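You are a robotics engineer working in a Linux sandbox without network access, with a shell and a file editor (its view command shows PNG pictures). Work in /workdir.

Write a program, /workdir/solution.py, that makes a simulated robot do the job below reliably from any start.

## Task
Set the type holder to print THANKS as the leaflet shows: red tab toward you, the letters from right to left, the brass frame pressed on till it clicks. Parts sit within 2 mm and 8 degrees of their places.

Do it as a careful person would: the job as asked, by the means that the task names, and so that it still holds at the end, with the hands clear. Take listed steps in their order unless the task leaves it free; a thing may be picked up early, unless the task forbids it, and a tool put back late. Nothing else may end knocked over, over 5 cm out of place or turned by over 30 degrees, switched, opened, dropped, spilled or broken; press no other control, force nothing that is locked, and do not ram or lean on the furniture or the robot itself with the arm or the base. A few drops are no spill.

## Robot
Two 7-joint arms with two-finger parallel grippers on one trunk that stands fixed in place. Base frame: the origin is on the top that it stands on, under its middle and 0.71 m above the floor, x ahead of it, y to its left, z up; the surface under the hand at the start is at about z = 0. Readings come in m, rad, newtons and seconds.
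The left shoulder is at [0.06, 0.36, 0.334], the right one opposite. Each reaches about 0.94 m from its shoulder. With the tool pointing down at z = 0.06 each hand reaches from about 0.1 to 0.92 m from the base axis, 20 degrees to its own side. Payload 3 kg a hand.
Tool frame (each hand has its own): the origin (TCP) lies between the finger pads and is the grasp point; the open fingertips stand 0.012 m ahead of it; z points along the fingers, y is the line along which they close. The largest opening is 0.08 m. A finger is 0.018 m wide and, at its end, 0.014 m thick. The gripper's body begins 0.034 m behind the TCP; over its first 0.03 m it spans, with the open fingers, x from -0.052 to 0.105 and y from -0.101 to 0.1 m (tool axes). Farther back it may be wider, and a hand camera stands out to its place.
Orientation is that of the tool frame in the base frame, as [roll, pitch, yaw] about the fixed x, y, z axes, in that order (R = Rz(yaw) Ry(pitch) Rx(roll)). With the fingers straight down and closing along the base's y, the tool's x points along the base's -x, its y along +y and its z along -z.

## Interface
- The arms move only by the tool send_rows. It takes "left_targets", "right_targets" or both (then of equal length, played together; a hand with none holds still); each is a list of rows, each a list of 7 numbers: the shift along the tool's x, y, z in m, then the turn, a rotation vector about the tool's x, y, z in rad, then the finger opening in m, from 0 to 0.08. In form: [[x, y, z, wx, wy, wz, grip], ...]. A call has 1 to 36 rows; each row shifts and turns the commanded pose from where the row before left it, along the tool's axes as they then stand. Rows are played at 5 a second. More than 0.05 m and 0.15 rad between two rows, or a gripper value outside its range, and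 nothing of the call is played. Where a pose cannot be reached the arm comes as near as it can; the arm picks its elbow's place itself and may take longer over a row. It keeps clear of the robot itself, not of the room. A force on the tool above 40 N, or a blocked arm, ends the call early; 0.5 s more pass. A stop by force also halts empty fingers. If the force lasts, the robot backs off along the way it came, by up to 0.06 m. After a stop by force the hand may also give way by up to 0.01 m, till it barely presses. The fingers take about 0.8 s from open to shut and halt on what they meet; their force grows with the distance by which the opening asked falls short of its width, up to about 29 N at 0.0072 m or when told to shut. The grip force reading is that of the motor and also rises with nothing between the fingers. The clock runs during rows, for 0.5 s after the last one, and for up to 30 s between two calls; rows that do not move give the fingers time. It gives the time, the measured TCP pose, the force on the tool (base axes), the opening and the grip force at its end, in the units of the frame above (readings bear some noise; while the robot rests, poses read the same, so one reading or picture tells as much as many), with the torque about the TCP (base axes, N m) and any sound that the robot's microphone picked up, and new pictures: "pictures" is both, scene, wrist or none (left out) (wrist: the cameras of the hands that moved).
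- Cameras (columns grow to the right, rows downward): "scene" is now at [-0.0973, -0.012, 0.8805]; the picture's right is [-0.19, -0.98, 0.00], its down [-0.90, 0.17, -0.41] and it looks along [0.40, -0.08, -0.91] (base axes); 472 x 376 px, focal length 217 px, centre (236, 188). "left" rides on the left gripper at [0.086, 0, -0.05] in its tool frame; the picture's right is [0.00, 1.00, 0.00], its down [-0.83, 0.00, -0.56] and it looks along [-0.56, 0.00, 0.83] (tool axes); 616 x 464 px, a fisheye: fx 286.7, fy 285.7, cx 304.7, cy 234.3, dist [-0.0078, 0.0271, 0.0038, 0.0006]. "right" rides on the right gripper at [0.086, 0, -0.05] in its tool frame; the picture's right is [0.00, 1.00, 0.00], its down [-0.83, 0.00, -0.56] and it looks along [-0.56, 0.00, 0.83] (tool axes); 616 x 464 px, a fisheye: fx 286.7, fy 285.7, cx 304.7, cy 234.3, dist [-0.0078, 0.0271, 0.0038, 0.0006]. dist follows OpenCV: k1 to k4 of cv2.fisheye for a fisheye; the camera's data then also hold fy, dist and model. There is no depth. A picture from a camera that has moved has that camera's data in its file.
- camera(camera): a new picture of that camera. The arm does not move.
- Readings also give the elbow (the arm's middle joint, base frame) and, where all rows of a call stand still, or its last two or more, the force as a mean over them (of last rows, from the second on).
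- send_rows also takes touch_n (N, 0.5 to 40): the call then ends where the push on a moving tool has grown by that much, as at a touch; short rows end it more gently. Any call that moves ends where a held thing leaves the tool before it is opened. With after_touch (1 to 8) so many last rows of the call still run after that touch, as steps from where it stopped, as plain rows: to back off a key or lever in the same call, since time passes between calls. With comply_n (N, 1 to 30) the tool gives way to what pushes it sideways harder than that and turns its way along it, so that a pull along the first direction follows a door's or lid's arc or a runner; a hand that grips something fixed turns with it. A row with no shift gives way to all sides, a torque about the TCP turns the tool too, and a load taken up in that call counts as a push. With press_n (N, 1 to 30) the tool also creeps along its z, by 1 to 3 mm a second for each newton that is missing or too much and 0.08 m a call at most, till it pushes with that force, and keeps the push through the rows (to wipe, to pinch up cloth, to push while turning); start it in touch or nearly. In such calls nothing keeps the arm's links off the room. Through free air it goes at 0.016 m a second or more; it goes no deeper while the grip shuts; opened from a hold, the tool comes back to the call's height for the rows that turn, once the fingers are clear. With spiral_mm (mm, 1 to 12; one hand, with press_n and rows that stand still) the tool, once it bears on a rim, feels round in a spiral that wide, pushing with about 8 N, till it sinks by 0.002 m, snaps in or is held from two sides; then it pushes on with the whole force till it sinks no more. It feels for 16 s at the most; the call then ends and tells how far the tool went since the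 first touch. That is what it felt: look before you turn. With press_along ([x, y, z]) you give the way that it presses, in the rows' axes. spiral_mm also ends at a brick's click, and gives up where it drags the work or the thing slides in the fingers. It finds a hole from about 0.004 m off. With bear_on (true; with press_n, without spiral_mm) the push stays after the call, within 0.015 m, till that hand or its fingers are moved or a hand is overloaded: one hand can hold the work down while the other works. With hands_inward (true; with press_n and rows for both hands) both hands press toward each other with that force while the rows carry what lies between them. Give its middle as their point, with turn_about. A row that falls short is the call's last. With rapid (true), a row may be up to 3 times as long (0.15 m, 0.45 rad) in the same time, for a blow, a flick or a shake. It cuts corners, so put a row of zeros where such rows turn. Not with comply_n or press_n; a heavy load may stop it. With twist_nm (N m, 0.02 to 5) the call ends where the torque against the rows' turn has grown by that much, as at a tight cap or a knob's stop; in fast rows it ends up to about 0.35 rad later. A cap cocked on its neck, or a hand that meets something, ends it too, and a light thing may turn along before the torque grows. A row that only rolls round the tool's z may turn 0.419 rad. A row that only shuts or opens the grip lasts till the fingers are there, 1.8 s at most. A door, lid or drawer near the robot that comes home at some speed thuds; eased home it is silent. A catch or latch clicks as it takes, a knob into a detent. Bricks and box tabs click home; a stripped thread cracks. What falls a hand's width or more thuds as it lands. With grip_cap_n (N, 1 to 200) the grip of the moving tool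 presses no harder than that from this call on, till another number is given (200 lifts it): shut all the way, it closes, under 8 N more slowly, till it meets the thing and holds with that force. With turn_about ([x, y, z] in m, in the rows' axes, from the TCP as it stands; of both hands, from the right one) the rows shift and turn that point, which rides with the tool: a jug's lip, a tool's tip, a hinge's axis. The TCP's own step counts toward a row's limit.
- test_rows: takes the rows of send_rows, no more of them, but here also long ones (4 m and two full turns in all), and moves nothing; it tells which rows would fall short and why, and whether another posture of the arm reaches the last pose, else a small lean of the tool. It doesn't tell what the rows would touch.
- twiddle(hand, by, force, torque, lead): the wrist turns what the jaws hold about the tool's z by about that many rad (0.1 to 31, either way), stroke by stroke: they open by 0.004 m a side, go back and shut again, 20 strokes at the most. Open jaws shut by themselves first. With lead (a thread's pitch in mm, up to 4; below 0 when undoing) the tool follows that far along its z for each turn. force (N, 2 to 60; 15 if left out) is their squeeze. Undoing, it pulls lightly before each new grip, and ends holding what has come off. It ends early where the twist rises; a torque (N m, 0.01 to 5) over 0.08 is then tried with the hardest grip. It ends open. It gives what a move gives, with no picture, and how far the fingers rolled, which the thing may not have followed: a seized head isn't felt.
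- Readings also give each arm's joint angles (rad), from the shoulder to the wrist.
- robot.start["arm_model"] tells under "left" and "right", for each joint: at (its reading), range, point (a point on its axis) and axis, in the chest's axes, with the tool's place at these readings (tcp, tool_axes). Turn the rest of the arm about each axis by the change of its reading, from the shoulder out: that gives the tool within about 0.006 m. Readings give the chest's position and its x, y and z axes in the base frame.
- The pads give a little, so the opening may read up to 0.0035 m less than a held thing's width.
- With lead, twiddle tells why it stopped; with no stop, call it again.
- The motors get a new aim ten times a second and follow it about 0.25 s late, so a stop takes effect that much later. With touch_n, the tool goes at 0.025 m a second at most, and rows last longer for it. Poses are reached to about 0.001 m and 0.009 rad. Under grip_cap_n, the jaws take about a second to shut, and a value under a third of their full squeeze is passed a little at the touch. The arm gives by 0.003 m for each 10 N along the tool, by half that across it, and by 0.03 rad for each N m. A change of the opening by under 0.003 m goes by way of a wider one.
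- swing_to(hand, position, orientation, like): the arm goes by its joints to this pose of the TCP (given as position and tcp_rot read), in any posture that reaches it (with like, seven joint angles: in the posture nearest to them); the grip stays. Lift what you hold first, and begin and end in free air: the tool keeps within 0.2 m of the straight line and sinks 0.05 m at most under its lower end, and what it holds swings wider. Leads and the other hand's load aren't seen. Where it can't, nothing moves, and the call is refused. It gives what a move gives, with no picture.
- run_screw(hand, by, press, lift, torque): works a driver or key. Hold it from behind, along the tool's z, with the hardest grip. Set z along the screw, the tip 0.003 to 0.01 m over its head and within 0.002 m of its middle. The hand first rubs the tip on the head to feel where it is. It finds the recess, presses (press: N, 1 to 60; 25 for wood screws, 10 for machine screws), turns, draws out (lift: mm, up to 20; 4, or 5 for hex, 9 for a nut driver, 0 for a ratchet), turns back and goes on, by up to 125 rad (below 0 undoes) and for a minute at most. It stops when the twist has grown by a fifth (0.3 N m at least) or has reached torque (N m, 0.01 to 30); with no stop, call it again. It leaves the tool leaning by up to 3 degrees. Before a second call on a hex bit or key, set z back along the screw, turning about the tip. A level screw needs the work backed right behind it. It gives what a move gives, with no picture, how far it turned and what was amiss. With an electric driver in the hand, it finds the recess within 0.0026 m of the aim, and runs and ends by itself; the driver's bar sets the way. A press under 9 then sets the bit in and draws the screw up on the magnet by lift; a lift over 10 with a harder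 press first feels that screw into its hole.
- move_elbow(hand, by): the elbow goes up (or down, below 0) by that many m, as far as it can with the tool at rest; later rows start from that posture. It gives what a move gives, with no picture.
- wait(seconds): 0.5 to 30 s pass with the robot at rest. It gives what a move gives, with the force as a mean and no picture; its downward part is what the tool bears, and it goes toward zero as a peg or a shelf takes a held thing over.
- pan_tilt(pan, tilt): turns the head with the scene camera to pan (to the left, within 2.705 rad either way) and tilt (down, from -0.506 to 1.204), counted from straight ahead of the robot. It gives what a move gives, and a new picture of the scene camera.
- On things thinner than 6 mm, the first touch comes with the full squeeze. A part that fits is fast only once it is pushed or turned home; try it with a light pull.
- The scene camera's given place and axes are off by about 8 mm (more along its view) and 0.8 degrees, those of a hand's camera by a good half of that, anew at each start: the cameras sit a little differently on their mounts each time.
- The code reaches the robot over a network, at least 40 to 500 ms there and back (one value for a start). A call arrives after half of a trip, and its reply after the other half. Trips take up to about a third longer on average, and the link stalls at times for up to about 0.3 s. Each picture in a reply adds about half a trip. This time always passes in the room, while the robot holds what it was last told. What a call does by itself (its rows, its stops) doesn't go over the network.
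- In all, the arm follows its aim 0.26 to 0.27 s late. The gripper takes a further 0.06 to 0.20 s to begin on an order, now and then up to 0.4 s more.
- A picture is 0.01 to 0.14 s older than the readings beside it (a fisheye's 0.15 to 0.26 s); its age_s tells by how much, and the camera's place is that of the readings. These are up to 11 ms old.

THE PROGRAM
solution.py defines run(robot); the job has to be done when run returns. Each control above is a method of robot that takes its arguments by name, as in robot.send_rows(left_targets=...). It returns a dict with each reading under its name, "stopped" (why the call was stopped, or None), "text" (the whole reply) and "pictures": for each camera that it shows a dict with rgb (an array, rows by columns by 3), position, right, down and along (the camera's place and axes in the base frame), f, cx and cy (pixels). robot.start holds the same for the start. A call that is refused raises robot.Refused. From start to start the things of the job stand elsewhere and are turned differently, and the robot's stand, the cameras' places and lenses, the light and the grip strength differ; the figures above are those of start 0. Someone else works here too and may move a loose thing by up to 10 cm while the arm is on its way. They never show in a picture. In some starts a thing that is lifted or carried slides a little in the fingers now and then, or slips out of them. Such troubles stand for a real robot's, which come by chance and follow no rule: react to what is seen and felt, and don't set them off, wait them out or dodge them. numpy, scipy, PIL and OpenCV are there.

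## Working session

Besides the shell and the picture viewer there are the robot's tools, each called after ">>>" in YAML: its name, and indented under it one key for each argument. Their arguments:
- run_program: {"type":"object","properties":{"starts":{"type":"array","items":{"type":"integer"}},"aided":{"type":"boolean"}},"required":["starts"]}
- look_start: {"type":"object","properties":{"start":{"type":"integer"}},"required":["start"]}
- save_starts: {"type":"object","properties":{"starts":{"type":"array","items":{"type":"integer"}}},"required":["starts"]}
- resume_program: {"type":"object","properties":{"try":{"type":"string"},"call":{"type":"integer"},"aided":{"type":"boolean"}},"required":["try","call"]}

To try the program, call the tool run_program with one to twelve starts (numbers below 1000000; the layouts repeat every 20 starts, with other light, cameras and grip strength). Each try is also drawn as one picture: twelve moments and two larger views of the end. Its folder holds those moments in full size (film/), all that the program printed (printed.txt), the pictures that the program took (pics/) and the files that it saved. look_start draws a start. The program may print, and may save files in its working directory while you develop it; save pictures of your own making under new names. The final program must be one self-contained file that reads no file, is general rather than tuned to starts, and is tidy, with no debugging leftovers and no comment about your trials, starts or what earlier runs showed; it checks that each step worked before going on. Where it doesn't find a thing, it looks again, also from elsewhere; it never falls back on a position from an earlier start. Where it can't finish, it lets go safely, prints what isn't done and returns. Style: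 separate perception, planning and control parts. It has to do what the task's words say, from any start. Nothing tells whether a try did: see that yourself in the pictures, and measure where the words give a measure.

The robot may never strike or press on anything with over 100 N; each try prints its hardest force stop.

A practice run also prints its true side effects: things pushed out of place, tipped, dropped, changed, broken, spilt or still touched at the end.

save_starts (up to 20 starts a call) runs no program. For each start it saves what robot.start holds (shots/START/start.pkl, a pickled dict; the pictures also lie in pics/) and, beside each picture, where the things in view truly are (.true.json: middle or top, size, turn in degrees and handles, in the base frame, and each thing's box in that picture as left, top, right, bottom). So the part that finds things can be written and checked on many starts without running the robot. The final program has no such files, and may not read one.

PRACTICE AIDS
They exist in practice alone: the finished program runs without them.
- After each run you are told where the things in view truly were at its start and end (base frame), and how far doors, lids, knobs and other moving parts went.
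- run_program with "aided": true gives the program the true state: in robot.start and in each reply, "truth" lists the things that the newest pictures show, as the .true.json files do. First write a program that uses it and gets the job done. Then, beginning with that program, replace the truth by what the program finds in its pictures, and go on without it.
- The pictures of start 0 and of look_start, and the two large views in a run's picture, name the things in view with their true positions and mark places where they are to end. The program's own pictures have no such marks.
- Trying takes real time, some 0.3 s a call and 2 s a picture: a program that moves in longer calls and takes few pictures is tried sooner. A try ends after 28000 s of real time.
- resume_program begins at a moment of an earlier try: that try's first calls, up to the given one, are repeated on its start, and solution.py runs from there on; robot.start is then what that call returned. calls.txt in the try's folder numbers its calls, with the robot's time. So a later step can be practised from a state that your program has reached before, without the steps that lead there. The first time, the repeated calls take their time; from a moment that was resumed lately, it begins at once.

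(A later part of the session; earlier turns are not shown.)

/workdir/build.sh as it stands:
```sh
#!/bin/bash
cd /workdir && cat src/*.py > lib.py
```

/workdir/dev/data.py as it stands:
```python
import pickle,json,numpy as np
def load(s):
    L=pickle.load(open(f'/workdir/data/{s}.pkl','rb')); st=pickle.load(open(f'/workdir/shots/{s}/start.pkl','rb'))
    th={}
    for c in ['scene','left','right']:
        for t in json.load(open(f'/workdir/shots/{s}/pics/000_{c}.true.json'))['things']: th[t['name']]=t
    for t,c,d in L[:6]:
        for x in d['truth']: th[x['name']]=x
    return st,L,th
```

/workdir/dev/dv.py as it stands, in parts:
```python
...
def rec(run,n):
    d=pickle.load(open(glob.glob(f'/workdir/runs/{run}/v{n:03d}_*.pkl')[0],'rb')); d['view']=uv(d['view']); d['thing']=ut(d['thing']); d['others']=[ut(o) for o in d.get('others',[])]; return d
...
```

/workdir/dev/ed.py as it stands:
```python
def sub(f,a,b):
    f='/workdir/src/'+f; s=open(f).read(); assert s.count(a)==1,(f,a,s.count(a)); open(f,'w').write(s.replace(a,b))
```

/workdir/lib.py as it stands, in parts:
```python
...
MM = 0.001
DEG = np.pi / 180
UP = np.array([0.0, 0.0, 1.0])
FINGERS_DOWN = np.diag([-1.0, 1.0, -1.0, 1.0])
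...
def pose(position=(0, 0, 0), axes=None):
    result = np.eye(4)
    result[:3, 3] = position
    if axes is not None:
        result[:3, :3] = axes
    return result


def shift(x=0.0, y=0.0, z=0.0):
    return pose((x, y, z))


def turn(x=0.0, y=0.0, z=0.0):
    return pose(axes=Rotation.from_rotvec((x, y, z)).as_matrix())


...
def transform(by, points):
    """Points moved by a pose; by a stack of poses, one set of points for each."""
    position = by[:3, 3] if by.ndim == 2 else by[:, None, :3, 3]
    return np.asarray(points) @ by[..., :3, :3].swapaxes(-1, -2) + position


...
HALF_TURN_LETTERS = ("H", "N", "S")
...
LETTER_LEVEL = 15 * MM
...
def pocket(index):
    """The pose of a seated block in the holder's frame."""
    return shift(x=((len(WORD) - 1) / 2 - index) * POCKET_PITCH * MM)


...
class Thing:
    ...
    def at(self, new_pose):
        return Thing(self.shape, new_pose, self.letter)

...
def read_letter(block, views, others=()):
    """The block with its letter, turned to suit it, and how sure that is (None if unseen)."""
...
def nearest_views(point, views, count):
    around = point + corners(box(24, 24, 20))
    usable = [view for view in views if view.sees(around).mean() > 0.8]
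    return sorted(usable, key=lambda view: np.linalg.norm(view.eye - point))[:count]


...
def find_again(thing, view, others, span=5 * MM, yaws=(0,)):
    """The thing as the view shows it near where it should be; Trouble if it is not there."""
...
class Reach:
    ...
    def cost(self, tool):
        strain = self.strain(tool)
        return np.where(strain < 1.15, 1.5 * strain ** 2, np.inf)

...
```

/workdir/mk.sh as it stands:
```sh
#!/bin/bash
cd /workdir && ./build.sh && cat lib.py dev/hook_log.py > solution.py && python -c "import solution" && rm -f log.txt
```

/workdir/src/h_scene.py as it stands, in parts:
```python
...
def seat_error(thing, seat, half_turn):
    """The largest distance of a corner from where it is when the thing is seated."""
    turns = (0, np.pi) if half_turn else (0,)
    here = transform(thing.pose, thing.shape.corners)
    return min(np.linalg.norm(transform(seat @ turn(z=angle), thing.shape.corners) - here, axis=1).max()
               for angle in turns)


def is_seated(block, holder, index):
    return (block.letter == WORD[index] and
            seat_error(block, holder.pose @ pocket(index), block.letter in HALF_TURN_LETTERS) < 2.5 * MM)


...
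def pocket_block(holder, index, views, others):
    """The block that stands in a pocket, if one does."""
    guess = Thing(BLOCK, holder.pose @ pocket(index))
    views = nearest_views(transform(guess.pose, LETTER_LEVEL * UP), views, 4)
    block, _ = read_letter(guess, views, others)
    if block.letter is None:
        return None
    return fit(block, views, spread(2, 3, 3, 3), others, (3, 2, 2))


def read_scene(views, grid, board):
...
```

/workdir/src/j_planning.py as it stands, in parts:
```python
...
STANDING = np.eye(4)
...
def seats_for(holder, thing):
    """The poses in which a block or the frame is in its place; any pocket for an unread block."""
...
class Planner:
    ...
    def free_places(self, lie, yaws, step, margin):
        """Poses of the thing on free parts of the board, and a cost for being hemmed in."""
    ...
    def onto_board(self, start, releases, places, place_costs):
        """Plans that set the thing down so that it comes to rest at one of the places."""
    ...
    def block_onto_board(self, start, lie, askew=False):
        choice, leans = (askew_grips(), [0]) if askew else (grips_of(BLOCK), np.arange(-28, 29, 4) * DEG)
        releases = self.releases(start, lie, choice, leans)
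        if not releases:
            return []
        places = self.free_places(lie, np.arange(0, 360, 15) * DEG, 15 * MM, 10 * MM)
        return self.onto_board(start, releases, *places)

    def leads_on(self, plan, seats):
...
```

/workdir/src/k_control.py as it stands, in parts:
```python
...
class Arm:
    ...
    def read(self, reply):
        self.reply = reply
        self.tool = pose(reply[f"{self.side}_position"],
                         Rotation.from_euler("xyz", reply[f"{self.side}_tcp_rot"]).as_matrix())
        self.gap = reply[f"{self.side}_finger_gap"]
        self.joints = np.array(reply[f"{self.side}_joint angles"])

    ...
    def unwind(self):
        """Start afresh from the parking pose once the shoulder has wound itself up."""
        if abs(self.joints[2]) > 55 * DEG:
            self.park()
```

```bash
cd /workdir && export OMP_NUM_THREADS=1 && python - <<'E'
import sys; sys.path.insert(0,'dev')
from ed import sub
sub('k_control.py','abs(self.joints[2]) > 55 * DEG','abs(self.joints[2]) > 40 * DEG')
sub('h_scene.py','''    views = nearest_views(transform(guess.pose, LETTER_LEVEL * UP), views, 4)
    block, _ = read_letter(guess, views, others)
    if block.letter is None:
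        return None
''','''    views = nearest_views(transform(guess.pose, LETTER_LEVEL * UP), views, 4)
    readings = [read_letter(guess.at(guess.pose @ shift(x * MM, y * MM)), views, others)
                for x, y in itertools.product((0, -1.2, 1.2), repeat=2)]
    block, _ = max(readings, key=lambda reading: reading[1] or 0)
    if block.letter is None:
        return None
''')
E
./build.sh; cat > dev/t14.py <<'E'
from dv import *
import re
# all post-insertion pocket checks
for run in sorted(glob.glob('/workdir/runs/01[678]_*')):
    lines=open(run+'/log.txt').read().split('\n'); out=[]
    for i,l in enumerate(lines):
        m=re.search(r'  pocket (\d)',l)
        if m:
            n=int(re.search(r'v(\d+) again',lines[i-1]).group(1)); k=int(m.group(1))
            d=rec(os.path.basename(run),n); v=d['view']; H=find_again(d['thing'],v,d['others'],*d['a'],**d['k'])
            b=pocket_block(H,k,[v],d['others'][1:])
            emp=[pocket_block(H,j,[v],d['others']) for j in range(k+1,6)]
            out.append((k,b and b.letter,b and round(seat_error(b,H.pose@pocket(k),True)*1e3,1),'GHOST' if any(emp) else ''))
    print(os.path.basename(run),' '.join('%s%s:%s%s'%o for o in out))
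E
cd dev && python t14.py
```

```text
016_start0 0T:1.0 1H:1.4 2A:1.1 3N:1.6 4K:1.3
017_start11 0T:1.0 1H:1.8 2A:0.4 3N:1.6 4K:1.4 5S:1.2
017_start12 0T:1.4 1H:1.7 2A:0.9 3N:1.6 4K:1.1 5S:0.8
017_start16 0T:0.8 1H:1.2 2A:0.7 3N:1.1 4K:0.9 5S:0.9
017_start3 0T:0.9 1H:1.5 2A:0.9 3N:2.1 4K:0.4 5S:1.1
018_start1 0T:1.2 1H:0.9 2A:0.5 3N:1.1 4K:1.2 5S:0.7
018_start13 0T:1.7 1H:2.3 2A:1.0 3N:1.9 4K:1.3 5S:1.1
018_start17 0T:0.5 1H:1.1 2A:1.0 3N:1.1 4K:0.8 5S:1.3
018_start2 0T:1.4 1H:1.0 2A:0.8 3N:2.0 4K:1.8 5S:1.2
018_start5 0T:1.5 1H:1.1 2A:0.7 3N:1.1 4K:1.4 5S:1.4
018_start9 0T:1.4 1H:1.3 2A:0.6 3N:1.6 4K:1.9 5S:0.6
```

```bash
cd /workdir && export OMP_NUM_THREADS=1 && python - <<'E'
import sys; sys.path.insert(0,'dev')
from ed import sub
sub('h_scene.py','block.letter in HALF_TURN_LETTERS) < 2.5 * MM)','block.letter in HALF_TURN_LETTERS) < 3.5 * MM)')
sub('j_planning.py','''        places = self.free_places(lie, np.arange(0, 360, 15) * DEG, 15 * MM, 10 * MM)
        return self.onto_board(start, releases, *places)
''','''        places, costs = self.free_places(lie, np.arange(0, 360, 15) * DEG, 15 * MM, 10 * MM)
        if lie is STANDING and len(places):
            costs += self.onward_costs(places)
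        return self.onto_board(start, releases, places, costs)

    def onward_costs(self, places):
        """How awkward it is to take the block from each of the places on to its seat."""
        holds = [turn(z=flip) @ FINGERS_DOWN for flip in (0, np.pi)]
        ways = itertools.product(self.arms, seats_for(self.scene.holder, self.thing), holds)
        costs = np.min([arm.reach.cost(places @ hold) + arm.reach.cost(seat @ hold) for arm, seat, hold in ways], 0)
        costs = np.minimum(costs, 4)
        return 0.4 * np.minimum(costs - costs.min(), 1.5)
''')
E
./mk.sh; cd dev; cat t7.py | head -30; python t12.py 2>&1 | cut -c1-260
```

```text
from dv import *
import types
def arms_of(s):
    st=pickle.load(open(f'/workdir/shots/{s%20}/start.pkl','rb')); d=pickle.load(open(f'/workdir/data/sv{s}.pkl','rb')); out=[]
    for side,l in zip(('right','left'),d['lens']):
        o=Lens.__new__(Lens); o.__dict__.update(l); out.append(types.SimpleNamespace(side=side,reach=Reach(st,side),lens=o))
    return out
def show(p):
    t=p.thing.pose@p.hold; g=p.goal@p.hold
    pit=lambda t: np.degrees(np.arcsin(t[2,0]))
    return f"{p.arm.side[0]} c{p.cost:.1f} w{p.grips.width*1e3:.0f}/{p.grips.opening*1e3:.0f} y{p.arm.reach.yaw(t)/DEG:.0f}p{pit(t):.0f}>y{p.arm.reach.yaw(g)/DEG:.0f}p{pit(g):.0f} lean{np.linalg.norm(offset(p.rest,p.goal)[3:])/DEG:.0f} rest{tilt_of(p.rest)/DEG:.0f}"
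if __name__=='__main__':
  for s in map(int,sys.argv[1:]):
    sc=scene_of(s); arms=arms_of(s); print('==',s,'ready',holder_is_ready(sc))
    if not holder_is_ready(sc):
        t0=time.time(); P=Planner(sc,arms,sc.holder).nearby_places(); print(' holder',P and (show(P[0]),(P[0].goal[:3,3]-sc.holder.position).round(3)),'t%.1f'%(time.time()-t0))
        if P: sc.holder.pose=P[0].goal
    for b in sorted(sc.blocks,key=lambda b:(WORD+'EL').index(b.letter) if b.letter else 2.5):
        if b.letter and b.letter not in WORD: continue
        i=WORD.index(b.letter) if b.letter else 2; sc.filled=set(range(i)); seat=sc.holder.pose@pocket(i); seats=[seat]+[seat@turn(z=np.pi)]*((b.letter or 'H') in HALF_TURN_LETTERS)
        t0=time.time(); pl=Planner(sc,arms,b); P=pl.to_seats(seats); line=f" {b.letter} tilt{tilt_of(b.pose)/DEG:.0f} "
        if P: line+='seat '+show(P[0])
        if not P or P[0].cost>3:
            p=next(pl.regrips(seats),None) or next(pl.regrips(seats,True),None); line+=' regrip '+(show(p) if p else 'NONE')
        if not b.letter: line+=f' views {len(pl.letter_views())}'
        print(line,'t%.1f'%(time.time()-t0),flush=True)
    sc.filled=set(range(6)); sc.blocks=[b for b in sc.blocks if b.letter and b.letter not in WORD]; seat=sc.holder.pose@FRAME_SEAT
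    P=Planner(sc,arms,sc.frame).to_seats([seat,seat@turn(z=np.pi)]); print(' frame',P and (show(P[0]),(P[0].hold[:3,3]*1e3).round(1)))
9 [ 0.397 -0.155  0.022] [('r c2.3 w20/32 y179p41>y150p-42 lean8 rest0', False), ('r c2.3 w20/32 y179p46>y135p-33 lean12 rest0', False)]
  planned [ 0.396 -0.153  0.022] [('r c2.1 w20/32 y179p46>y150p-41 lean4 rest0', False), ('r c2.1 w20/32 y179p46>y135p-33 lean12 rest0', False)]
16 [ 0.395 -0.152  0.022] [('r c2.2 w20/32 y180p41>y150p-42 lean8 rest0', False), ('l c2.2 w20/32 y-180p41>y-165p-34 lean16 rest0', False)]
  planned [ 0.396 -0.153  0.022] [('r c2.1 w20/32 y180p46>y150p-41 lean4 rest0', False), ('r c2.1 w20/32 y180p46>y135p-33 lean12 rest0', False)]
20 [ 0.396 -0.153  0.022] [('l c1.9 w20/32 y-89p-20>y-60p54 lean16 rest0', False), ('l c2.0 w20/32 y-89p-20>y-60p54 lean16 rest0', False)]
  planned [ 0.396 -0.153  0.022] [('l c1.9 w20/32 y-89p-20>y-60p54 lean16 rest0', False), ('l c2.0 w20/32 y-89p-20>y-60p54 lean16 rest0', False)]
30 [ 0.396 -0.152  0.022] [('l c1.9 w20/32 y-90p-20>y-60p54 lean16 rest0', False), ('l c2.0 w20/32 y-90p-20>y-60p54 lean16 rest0', False)]
  planned [ 0.396 -0.153  0.022] [('l c1.9 w20/32 y-90p-20>y-60p54 lean16 rest0', False), ('l c2.0 w20/32 y-90p-20>y-60p54 lean16 rest0', False)]
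40 [ 0.397 -0.153  0.022] [('l c1.8 w20/32 y-90p-19>y-60p54 lean16 rest0', False), ('l c1.9 w20/32 y-90p-19>y-60p54 lean16 rest0', False)]
  planned [ 0.396 -0.153  0.022] [('l c1.9 w20/32 y-90p-19>y-60p54 lean16 rest0', False), ('l c2.0 w20/32 y-90p-19>y-60p54 lean16 rest0', False)]
[('H', array([ 0.397, -0.153,  0.022])), (None, array([0.374, 0.142, 0.01 ])), ('E', array([ 0.316, -0.021,  0.024])), ('N', array([ 0.489, -0.146,  0.012])), ('K', array([ 0.473, -0.105,  0.012])), ('S', array([0.262, 0.056, 0.024])), ('L', array([ 0.381, -0.
```

>>> run_program:
  starts: [24,26,27,28,30,34,35,38,39]
  aided: true

```text
start 24: the program ran to its end; ended at 1516 s after 1249 calls; force stops 0; side effects: none; picture: runs/021_start24/film.png
truly, at the start (base frame, m): type holder middle [0.248, -0.045, 0.023], turned -91.0 degrees; letter t block middle [0.471, -0.096, 0.014], turned 110.0 degrees; letter h block middle [0.476, 0.039, 0.014], turned -168.0 degrees; letter a block middle [0.459, 0.002, 0.01], turned -87.0 degrees; letter n block middle [0.356, -0.156, 0.026], turned -41.0 degrees; letter k block middle [0.231, 0.084, 0.026], turned -11.0 degrees; letter s block middle [0.347, 0.145, 0.018], turned 128.0 degrees; brass frame middle [0.158, -0.042, 0.02], turned -105.0 degrees; stamp leaflet middle [0.617, 0.126, 0.133], turned -95.0 degrees; flask lid middle [0.717, -0.188, 0.147], turned -90.0 degrees; phone stand middle [0.402, -0.273, 0.037], turned -114.0 degrees; vacuum flask middle [0.717, -0.188, 0.073], turned -90.0 degrees; letter l block middle [0.396, -0.077, 0.026], turned -91.0 degrees; remote control middle [0.679, -0.242, 0.007], turned -99.0 degrees; olive gel pen cap middle [0.4, 0.114, 0.004], turned 81.0 degrees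; frosted glass bowl middle [0.693, -0.37, 0.021], turned -90.0 degrees
truly, at the end (base frame, m): type holder middle [0.246, -0.044, 0.023], turned -91.0 degrees; letter t block middle [0.25, -0.102, 0.036], turned -91.0 degrees; letter h block middle [0.251, -0.079, 0.036], turned -91.0 degrees; letter a block middle [0.251, -0.056, 0.036], turned -91.0 degrees; letter n block middle [0.251, -0.033, 0.036], turned -91.0 degrees; letter k block middle [0.252, -0.009, 0.036], turned -91.0 degrees; letter s block middle [0.252, 0.015, 0.036], turned 89.0 degrees; brass frame middle [0.157, -0.041, 0.02], turned -105.0 degrees; pen holder middle [0.427, 0.526, 0.051], turned -83.0 degrees; wooden pen tray middle [0.235, -0.6, 0.012], turned 0.0 degrees; grey rollerball pen middle [0.284, 0.515, 0.005], turned -92.0 degrees; olive gel pen middle [0.283, 0.479, 0.004], turned -94.0 degrees; wiping cloth middle [0.475, -0.62, 0.001], its own corners [[0.376, -0.512, 0.001], [0.365, -0.705, 0.003], [0.561, -0.719, 0.004], [0.573, -0.525, 0.003]], 100% lying open; aqua click pen middle [0.35, 0.456, 0.005], turned -104.0 degrees; thick black marker middle [0.282, 0.453, 0.008], turned -97.0 degrees; black brush pen middle [0.323, 0.434, 0.005], turned -98.0 degrees
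Looking again: there is no way to take the frame
Looking again: there is no way to take the frame
Looking again: there is no way to take the frame
Looking again: there is no way to take the frame
Looking again: there is no way to take the frame
Looking again: there is no way to take the frame
Looking again: there is no way to take the frame
Looking again: there is no way to take the frame
Looking again: there is no way to take the frame
Looking again: there is no way to take the frame
Looking again: there is no way to take the frame
Looking again: there is no way to take the frame
Looking again: there is no way to take the frame
Looking again: there is no way to take the frame
Not done: letters not set: none; the frame is not on.

start 26: the program ran to its end; ended at 500 s after 251 calls; force stops 0; side effects: none; picture: runs/021_start26/film.png
truly, at the start (base frame, m): type holder middle [0.245, 0.01, 0.023], turned -90.0 degrees; letter t block middle [0.472, 0.069, 0.014], turned 112.0 degrees; letter h block middle [0.184, -0.109, 0.026], turned -68.0 degrees; letter a block middle [0.325, 0.154, 0.014], turned -98.0 degrees; letter n block middle [0.357, 0.079, 0.026], turned -179.0 degrees; letter k block middle [0.311, -0.019, 0.026], turned 32.0 degrees; letter s block middle [0.324, -0.149, 0.012], turned 165.0 degrees; brass frame middle [0.173, 0.01, 0.02], turned -90.0 degrees; stamp leaflet middle [0.609, 0.136, 0.133], turned -88.0 degrees; phone stand middle [0.402, -0.223, 0.037], turned -114.0 degrees; flask lid middle [0.717, -0.138, 0.147], turned -90.0 degrees; frosted glass bowl middle [0.693, -0.32, 0.021], turned -90.0 degrees; scribble pad middle [0.225, -0.285, 0.005], turned -94.0 degrees; remote control middle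 [0.679, -0.192, 0.007], turned -99.0 degrees; vacuum flask middle [0.717, -0.138, 0.073], turned -90.0 degrees; wiping cloth middle [0.475, -0.57, 0.001], its own corners [[0.376, -0.462, 0.001], [0.365, -0.655, 0.003], [0.561, -0.669, 0.004], [0.573, -0.475, 0.003]], 100% lying open
truly, at the end (base frame, m): type holder middle [0.244, 0.006, 0.023], turned -91.0 degrees; letter t block middle [0.248, -0.052, 0.036], turned -91.0 degrees; letter h block middle [0.248, -0.029, 0.036], turned -91.0 degrees; letter a block middle [0.248, -0.005, 0.036], turned -91.0 degrees; letter n block middle [0.249, 0.018, 0.036], turned 90.0 degrees; letter k block middle [0.25, 0.041, 0.036], turned -91.0 degrees; letter s block middle [0.25, 0.065, 0.036], turned 89.0 degrees; brass frame middle [0.249, 0.006, 0.03], turned -91.0 degrees; pen holder middle [0.427, 0.575, 0.051], turned -84.0 degrees; grey rollerball pen middle [0.284, 0.565, 0.005], turned -92.0 degrees; aqua click pen middle [0.35, 0.506, 0.005], turned -104.0 degrees; thick black marker middle [0.282, 0.503, 0.008], turned -97.0 degrees; wooden pen tray middle [0.235, -0.55, 0.012], turned 0.0 degrees; black brush pen middle [0.323, 0.484, 0.005], turned -98.0 degrees; black double marker middle [0.317, 0.472, 0.005], turned -99.0 degrees; peach gel pen middle [0.296, 0.465, 0.005], turned -99.0 degrees
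Done: the holder is set for THANKS and the frame is on.

start 27: the program ran to its end; ended at 943 s after 444 calls; force stops 0; side effects: none; picture: runs/021_start27/film.png
truly, at the start (base frame, m): type holder middle [0.245, 0.06, 0.023], turned -90.0 degrees; letter t block middle [0.294, 0.186, 0.026], turned 71.0 degrees; letter h block middle [0.444, -0.088, 0.014], turned 158.0 degrees; letter a block middle [0.222, -0.1, 0.012], turned 163.0 degrees; letter n block middle [0.407, 0.09, 0.026], turned 21.0 degrees; letter k block middle [0.455, 0.047, 0.01], turned -86.0 degrees; letter s block middle [0.472, -0.013, 0.014], turned -9.0 degrees; brass frame middle [0.173, 0.06, 0.02], turned -90.0 degrees; stamp leaflet middle [0.637, 0.229, 0.133], turned -88.0 degrees; flask lid middle [0.717, -0.088, 0.147], turned -90.0 degrees; phone stand middle [0.402, -0.173, 0.037], turned -114.0 degrees; vacuum flask middle [0.717, -0.088, 0.073], turned -90.0 degrees; remote control middle [0.679, -0.142, 0.007], turned -99.0 degrees; frosted glass bowl middle [0.693, -0.27, 0.021], turned -90.0 degrees; letter l block middle [0.393, 0.03, 0.026], turned -90.0 degrees; olive gel pen cap middle [0.4, 0.214, 0.004], turned 81.0 degrees
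truly, at the end (base frame, m): type holder middle [0.245, 0.06, 0.023], turned -90.0 degrees; letter t block middle [0.249, 0.002, 0.036], turned -90.0 degrees; letter h block middle [0.25, 0.025, 0.036], turned 90.0 degrees; letter a block middle [0.25, 0.048, 0.036], turned -90.0 degrees; letter n block middle [0.25, 0.072, 0.036], turned 89.0 degrees; letter k block middle [0.25, 0.096, 0.036], turned -90.0 degrees; letter s block middle [0.25, 0.119, 0.036], turned 90.0 degrees; brass frame middle [0.25, 0.06, 0.03], turned -91.0 degrees; pen holder middle [0.427, 0.625, 0.051], turned -84.0 degrees; aqua click pen middle [0.35, 0.556, 0.005], turned -104.0 degrees; thick black marker middle [0.282, 0.553, 0.008], turned -97.0 degrees; grey rollerball pen middle [0.284, 0.615, 0.005], turned -92.0 degrees; black brush pen middle [0.323, 0.534, 0.005], turned -98.0 degrees; black double marker middle [0.317, 0.522, 0.005], turned -99.0 degrees; peach gel pen middle [0.296, 0.515, 0.005], turned -99.0 degrees; grey twin-tip pen middle [0.287, 0.506, 0.004], turned -100.0 degrees
Looking again: the block is not held as it should be
Looking again: the block is not held as it should be
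Looking again: the block is not where it was
Done: the holder is set for THANKS and the frame is on.

start 28: the program ran to its end; ended at 509 s after 285 calls; force stops 0; side effects: none; picture: runs/021_start28/film.png
truly, at the start (base frame, m): type holder middle [0.291, 0.006, 0.023], turned -91.0 degrees; letter t block middle [0.362, 0.155, 0.01], turned -168.0 degrees; letter h block middle [0.522, 0.091, 0.014], turned 96.0 degrees; letter a block middle [0.509, 0.022, 0.014], turned 56.0 degrees; letter n block middle [0.329, -0.112, 0.026], turned 73.0 degrees; letter k block middle [0.516, -0.048, 0.014], turned 129.0 degrees; letter s block middle [0.465, 0.083, 0.026], turned 18.0 degrees; brass frame middle [0.219, 0.007, 0.02], turned -91.0 degrees; flask lid middle [0.767, -0.138, 0.147], turned -90.0 degrees; stamp leaflet middle [0.665, 0.181, 0.133], turned -93.0 degrees; vacuum flask middle [0.767, -0.138, 0.073], turned -90.0 degrees; remote control middle [0.729, -0.192, 0.007], turned -99.0 degrees; phone stand middle [0.452, -0.223, 0.037], turned -114.0 degrees; frosted glass bowl middle [0.743, -0.32, 0.021], turned -90.0 degrees; olive gel pen cap middle [0.45, 0.164, 0.004], turned 81.0 degrees; letter l block middle [0.438, -0.027, 0.026], turned -91.0 degrees
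truly, at the end (base frame, m): type holder middle [0.29, 0.006, 0.023], turned -91.0 degrees; letter t block middle [0.294, -0.052, 0.036], turned -91.0 degrees; letter h block middle [0.294, -0.029, 0.036], turned 89.0 degrees; letter a block middle [0.295, -0.005, 0.036], turned -91.0 degrees; letter n block middle [0.295, 0.018, 0.036], turned 89.0 degrees; letter k block middle [0.296, 0.042, 0.036], turned -91.0 degrees; letter s block middle [0.296, 0.065, 0.036], turned -91.0 degrees; brass frame middle [0.295, 0.006, 0.03], turned -91.0 degrees; pen holder middle [0.477, 0.576, 0.051], turned -83.0 degrees; grey rollerball pen middle [0.334, 0.565, 0.005], turned -92.0 degrees; wooden pen tray middle [0.285, -0.55, 0.012], turned 0.0 degrees; thick black marker middle [0.332, 0.503, 0.008], turned -97.0 degrees; aqua click pen middle [0.4, 0.506, 0.005], turned -104.0 degrees; black brush pen middle [0.373, 0.484, 0.005], turned -98.0 degrees; peach gel pen middle [0.346, 0.465, 0.005], turned -99.0 degrees; grey twin-tip pen middle [0.337, 0.456, 0.004], turned -100.0 degrees
truly, parts that move: pen button slides from 0 (shut) to 5 (open) mm: -0 at the start, -0 to -0 on the way, -0 at the end; right table drawer slides from 0 (shut) to 280 (open) mm: 0 at the start, 0 to 0 on the way, 0 at the end
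Done: the holder is set for THANKS and the frame is on.

start 30: the program ran to its end; ended at 544 s after 301 calls; force stops 0; side effects: none; picture: runs/021_start30/film.png
truly, at the start (base frame, m): type holder middle [0.295, -0.04, 0.023], turned -90.0 degrees; letter t block middle [0.27, 0.081, 0.026], turned 135.0 degrees; letter h block middle [0.386, -0.117, 0.026], turned 97.0 degrees; letter a block middle [0.444, 0.1, 0.024], turned -129.0 degrees; letter n block middle [0.504, 0.076, 0.014], turned -43.0 degrees; letter k block middle [0.514, -0.009, 0.014], turned -80.0 degrees; letter s block middle [0.274, -0.152, 0.026], turned 33.0 degrees; brass frame middle [0.223, -0.04, 0.02], turned -90.0 degrees; stamp leaflet middle [0.683, 0.14, 0.133], turned -90.0 degrees; flask lid middle [0.767, -0.188, 0.147], turned -90.0 degrees; phone stand middle [0.452, -0.273, 0.037], turned -114.0 degrees; frosted glass bowl middle [0.743, -0.37, 0.021], turned -90.0 degrees; remote control middle [0.729, -0.242, 0.007], turned -99.0 degrees; vacuum flask middle [0.767, -0.188, 0.073], turned -90.0 degrees; olive gel pen cap middle [0.45, 0.114, 0.004], turned 81.0 degrees; frosted gel pen cap middle [0.369, 0.137, 0.004], turned -102.0 degrees
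truly, at the end (base frame, m): type holder middle [0.294, -0.04, 0.023], turned -90.0 degrees; letter t block middle [0.299, -0.098, 0.036], turned -90.0 degrees; letter h block middle [0.299, -0.075, 0.036], turned 91.0 degrees; letter a block middle [0.299, -0.052, 0.036], turned -89.0 degrees; letter n block middle [0.299, -0.028, 0.036], turned -90.0 degrees; letter k block middle [0.299, -0.005, 0.036], turned -90.0 degrees; letter s block middle [0.299, 0.019, 0.036], turned 90.0 degrees; brass frame middle [0.299, -0.04, 0.03], turned -90.0 degrees; pen holder middle [0.477, 0.526, 0.051], turned -83.0 degrees; wooden pen tray middle [0.285, -0.6, 0.012], turned 0.0 degrees; grey rollerball pen middle [0.334, 0.515, 0.005], turned -92.0 degrees; thick black marker middle [0.332, 0.453, 0.008], turned -97.0 degrees; aqua click pen middle [0.4, 0.456, 0.005], turned -104.0 degrees; black brush pen middle [0.373, 0.434, 0.005], turned -98.0 degrees
truly, parts that move: pen button slides from 0 (shut) to 5 (open) mm: -0 at the start, -0 to -0 on the way, -0 at the end; right table drawer slides from 0 (shut) to 280 (open) mm: 0 at the start, 0 to 0 on the way, 0 at the end
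Looking again: the right hand did not get there (stopped in row 19 (right hand): the held thing left the tool)
Looking again: the block is not held as it should be
Done: the holder is set for THANKS and the frame is on.

start 34: the program ran to its end; ended at 515 s after 269 calls; force stops 0; side effects: none; picture: runs/021_start34/film.png
truly, at the start (base frame, m): type holder middle [0.305, -0.001, 0.023], turned -92.0 degrees; letter t block middle [0.51, 0.037, 0.018], turned 72.0 degrees; letter h block middle [0.262, -0.121, 0.026], turned 19.0 degrees; letter a block middle [0.331, 0.166, 0.012], turned 157.0 degrees; letter n block middle [0.405, 0.187, 0.014], turned 103.0 degrees; letter k block middle [0.341, -0.124, 0.026], turned -66.0 degrees; letter s block middle [0.455, 0.095, 0.026], turned 111.0 degrees; brass frame middle [0.233, 0.002, 0.02], turned -92.0 degrees; flask lid middle [0.767, -0.138, 0.147], turned -90.0 degrees; letter l block middle [0.452, -0.037, 0.026], turned -92.0 degrees; phone stand middle [0.452, -0.223, 0.037], turned -114.0 degrees; vacuum flask middle [0.767, -0.138, 0.073], turned -90.0 degrees; remote control middle [0.729, -0.192, 0.007], turned -99.0 degrees; letter e block middle [0.391, 0.025, 0.026], turned -92.0 degrees; stamp leaflet middle [0.653, 0.178, 0.133], turned -89.0 degrees; stamp work board middle [0.345, -0.003, 0.006], turned -92.0 degrees
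truly, at the end (base frame, m): type holder middle [0.305, -0.003, 0.023], turned -92.0 degrees; letter t block middle [0.308, -0.062, 0.036], turned -92.0 degrees; letter h block middle [0.309, -0.038, 0.036], turned 88.0 degrees; letter a block middle [0.31, -0.015, 0.036], turned -92.0 degrees; letter n block middle [0.31, 0.009, 0.036], turned -92.0 degrees; letter k block middle [0.311, 0.032, 0.036], turned -92.0 degrees; letter s block middle [0.313, 0.055, 0.036], turned 87.0 degrees; brass frame middle [0.31, -0.003, 0.03], turned -92.0 degrees; pen holder middle [0.477, 0.576, 0.051], turned -83.0 degrees; grey rollerball pen middle [0.334, 0.565, 0.005], turned -92.0 degrees; wooden pen tray middle [0.285, -0.55, 0.012], turned 0.0 degrees; thick black marker middle [0.332, 0.503, 0.008], turned -97.0 degrees; aqua click pen middle [0.4, 0.506, 0.005], turned -104.0 degrees; black brush pen middle [0.373, 0.484, 0.005], turned -98.0 degrees; black double marker middle [0.367, 0.472, 0.005], turned -99.0 degrees; peach gel pen middle [0.346, 0.465, 0.005], turned -99.0 degrees
truly, parts that move: right table drawer slides from 0 (shut) to 280 (open) mm: 0 at the start, 0 to 0 on the way, 0 at the end
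Done: the holder is set for THANKS and the frame is on.

start 35: the program ran to its end; ended at 645 s after 320 calls; force stops 0; side effects: none; picture: runs/021_start35/film.png
truly, at the start (base frame, m): type holder middle [0.295, -0.09, 0.023], turned -90.0 degrees; letter t block middle [0.491, 0.071, 0.012], turned 177.0 degrees; letter h block middle [0.353, -0.105, 0.026], turned 166.0 degrees; letter a block middle [0.501, -0.078, 0.014], turned 42.0 degrees; letter n block middle [0.385, 0.059, 0.014], turned 28.0 degrees; letter k block middle [0.522, -0.152, 0.014], turned 78.0 degrees; letter s block middle [0.357, -0.209, 0.026], turned 153.0 degrees; brass frame middle [0.223, -0.09, 0.02], turned -90.0 degrees; phone stand middle [0.452, -0.323, 0.037], turned -114.0 degrees; stamp leaflet middle [0.653, 0.136, 0.133], turned -84.0 degrees; flask lid middle [0.767, -0.238, 0.147], turned -90.0 degrees; olive gel pen cap middle [0.449, 0.064, 0.004], turned 81.0 degrees; scribble pad middle [0.275, -0.385, 0.005], turned -94.0 degrees; letter l block middle [0.443, -0.12, 0.026], turned -90.0 degrees; frosted glass bowl middle [0.743, -0.42, 0.021], turned -90.0 degrees; remote control middle [0.729, -0.292, 0.007], turned -99.0 degrees
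truly, at the end (base frame, m): type holder middle [0.288, -0.087, 0.023], turned -90.0 degrees; letter t block middle [0.292, -0.146, 0.036], turned -91.0 degrees; letter h block middle [0.293, -0.122, 0.036], turned -90.0 degrees; letter a block middle [0.293, -0.099, 0.036], turned -90.0 degrees; letter n block middle [0.293, -0.076, 0.036], turned 90.0 degrees; letter k block middle [0.293, -0.052, 0.036], turned -90.0 degrees; letter s block middle [0.293, -0.029, 0.036], turned -91.0 degrees; brass frame middle [0.293, -0.087, 0.03], turned -91.0 degrees; pen holder middle [0.477, 0.476, 0.051], turned -83.0 degrees; wooden pen tray middle [0.285, -0.65, 0.012], turned 0.0 degrees; sponge middle [0.27, 0.74, 0.016]; grey rollerball pen middle [0.334, 0.465, 0.005], turned -92.0 degrees
Looking again: the block is not where it was
Done: the holder is set for THANKS and the frame is on.

start 38: the program ran to its end; ended at 621 s after 329 calls; force stops 0; side effects: none; picture: runs/021_start38/film.png
truly, at the start (base frame, m): type holder middle [0.295, 0.01, 0.023], turned -90.0 degrees; letter t block middle [0.361, 0.171, 0.012], turned -26.0 degrees; letter h block middle [0.422, 0.095, 0.026], turned 39.0 degrees; letter a block middle [0.446, -0.145, 0.01], turned 133.0 degrees; letter n block middle [0.392, -0.115, 0.026], turned -17.0 degrees; letter k block middle [0.298, -0.153, 0.014], turned -55.0 degrees; letter s block middle [0.499, 0.018, 0.018], turned 114.0 degrees; brass frame middle [0.223, 0.01, 0.02], turned -90.0 degrees; stamp leaflet middle [0.648, 0.219, 0.133], turned -94.0 degrees; olive gel pen cap middle [0.45, 0.164, 0.004], turned 81.0 degrees; frosted gel pen cap middle [0.37, 0.19, 0.004], turned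 -97.0 degrees; phone stand middle [0.452, -0.223, 0.037], turned -114.0 degrees; plain twin-tip pen cap middle [0.372, 0.262, 0.004], turned -142.0 degrees; peach gel pen cap middle [0.357, 0.244, 0.005], turned -170.0 degrees; thick marker cap middle [0.342, 0.213, 0.007], turned -123.0 degrees; long black twin marker cap middle [0.362, 0.281, 0.004], turned -90.0 degrees
truly, at the end (base frame, m): type holder middle [0.295, 0.009, 0.023], turned -90.0 degrees; letter t block middle [0.3, -0.049, 0.036], turned -90.0 degrees; letter h block middle [0.3, -0.026, 0.036], turned 90.0 degrees; letter a block middle [0.3, -0.002, 0.036], turned -90.0 degrees; letter n block middle [0.3, 0.021, 0.036], turned 90.0 degrees; letter k block middle [0.299, 0.044, 0.036], turned -90.0 degrees; letter s block middle [0.299, 0.068, 0.036], turned 90.0 degrees; brass frame middle [0.3, 0.009, 0.03], turned -90.0 degrees; pen holder middle [0.477, 0.576, 0.051], turned -83.0 degrees; grey rollerball pen middle [0.334, 0.565, 0.005], turned -92.0 degrees; wooden pen tray middle [0.285, -0.55, 0.012], turned 0.0 degrees; olive gel pen middle [0.333, 0.529, 0.004], turned -94.0 degrees; thick black marker middle [0.332, 0.503, 0.008], turned -97.0 degrees; aqua click pen middle [0.4, 0.506, 0.005], turned -104.0 degrees; black brush pen middle [0.373, 0.484, 0.005], turned -98.0 degrees; long double marker cap middle [0.302, 0.483, 0.006], turned 81.0 degrees
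truly, parts that move: pen button slides from 0 (shut) to 5 (open) mm: -0 at the start, -0 to -0 on the way, -0 at the end; right table drawer slides from 0 (shut) to 280 (open) mm: 0 at the start, 0 to 0 on the way, 0 at the end
Looking again: the right hand did not get there (out of reach)
Done: the holder is set for THANKS and the frame is on.

start 39: the program ran to its end; ended at 988 s after 502 calls; force stops 0; side effects: none; picture: runs/021_start39/film.png
truly, at the start (base frame, m): type holder middle [0.287, 0.001, 0.023], turned -88.0 degrees; letter t block middle [0.273, -0.129, 0.026], turned 149.0 degrees; letter h block middle [0.518, -0.113, 0.014], turned 45.0 degrees; letter a block middle [0.402, -0.14, 0.014], turned -100.0 degrees; letter n block middle [0.27, 0.119, 0.026], turned -147.0 degrees; letter k block middle [0.522, 0.0, 0.014], turned -131.0 degrees; letter s block middle [0.408, 0.117, 0.026], turned -27.0 degrees; brass frame middle [0.216, -0.001, 0.02], turned -88.0 degrees; phone stand middle [0.452, -0.223, 0.037], turned -114.0 degrees; flask lid middle [0.767, -0.138, 0.147], turned -90.0 degrees; letter l block middle [0.436, -0.025, 0.026], turned -88.0 degrees; vacuum flask middle [0.767, -0.138, 0.073], turned -90.0 degrees; remote control middle [0.729, -0.192, 0.007], turned -99.0 degrees; stamp leaflet middle [0.667, 0.132, 0.133], turned -92.0 degrees; letter e block middle [0.372, 0.033, 0.026], turned -88.0 degrees; frosted glass bowl middle [0.743, -0.32, 0.021], turned -90.0 degrees
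truly, at the end (base frame, m): type holder middle [0.286, 0.001, 0.023], turned -89.0 degrees; letter t block middle [0.292, -0.057, 0.036], turned -89.0 degrees; letter h block middle [0.292, -0.033, 0.036], turned 91.0 degrees; letter a block middle [0.291, -0.01, 0.036], turned -90.0 degrees; letter n block middle [0.291, 0.013, 0.036], turned 91.0 degrees; letter k block middle [0.29, 0.037, 0.036], turned -89.0 degrees; letter s block middle [0.29, 0.06, 0.036], turned -89.0 degrees; brass frame middle [0.291, 0.002, 0.03], turned -89.0 degrees; pen holder middle [0.477, 0.575, 0.051], turned -84.0 degrees; grey rollerball pen middle [0.334, 0.565, 0.005], turned -92.0 degrees; wooden pen tray middle [0.285, -0.55, 0.012], turned 0.0 degrees; olive gel pen middle [0.333, 0.529, 0.004], turned -94.0 degrees; thick black marker middle [0.332, 0.503, 0.008], turned -97.0 degrees; aqua click pen middle [0.4, 0.506, 0.005], turned -104.0 degrees; black brush pen middle [0.373, 0.484, 0.005], turned -98.0 degrees; long double marker cap middle [0.302, 0.483, 0.006], turned 81.0 degrees
Looking again: the frame is not held as it should be
Looking again: the frame is not held as it should be
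Looking again: the holder is not where it was
Looking again: the holder is not where it was
Looking again: the holder is not where it was
Looking again: the fingers met something beside the frame
Looking again: the frame is not held as it should be
Done: the holder is set for THANKS and the frame is on.
```

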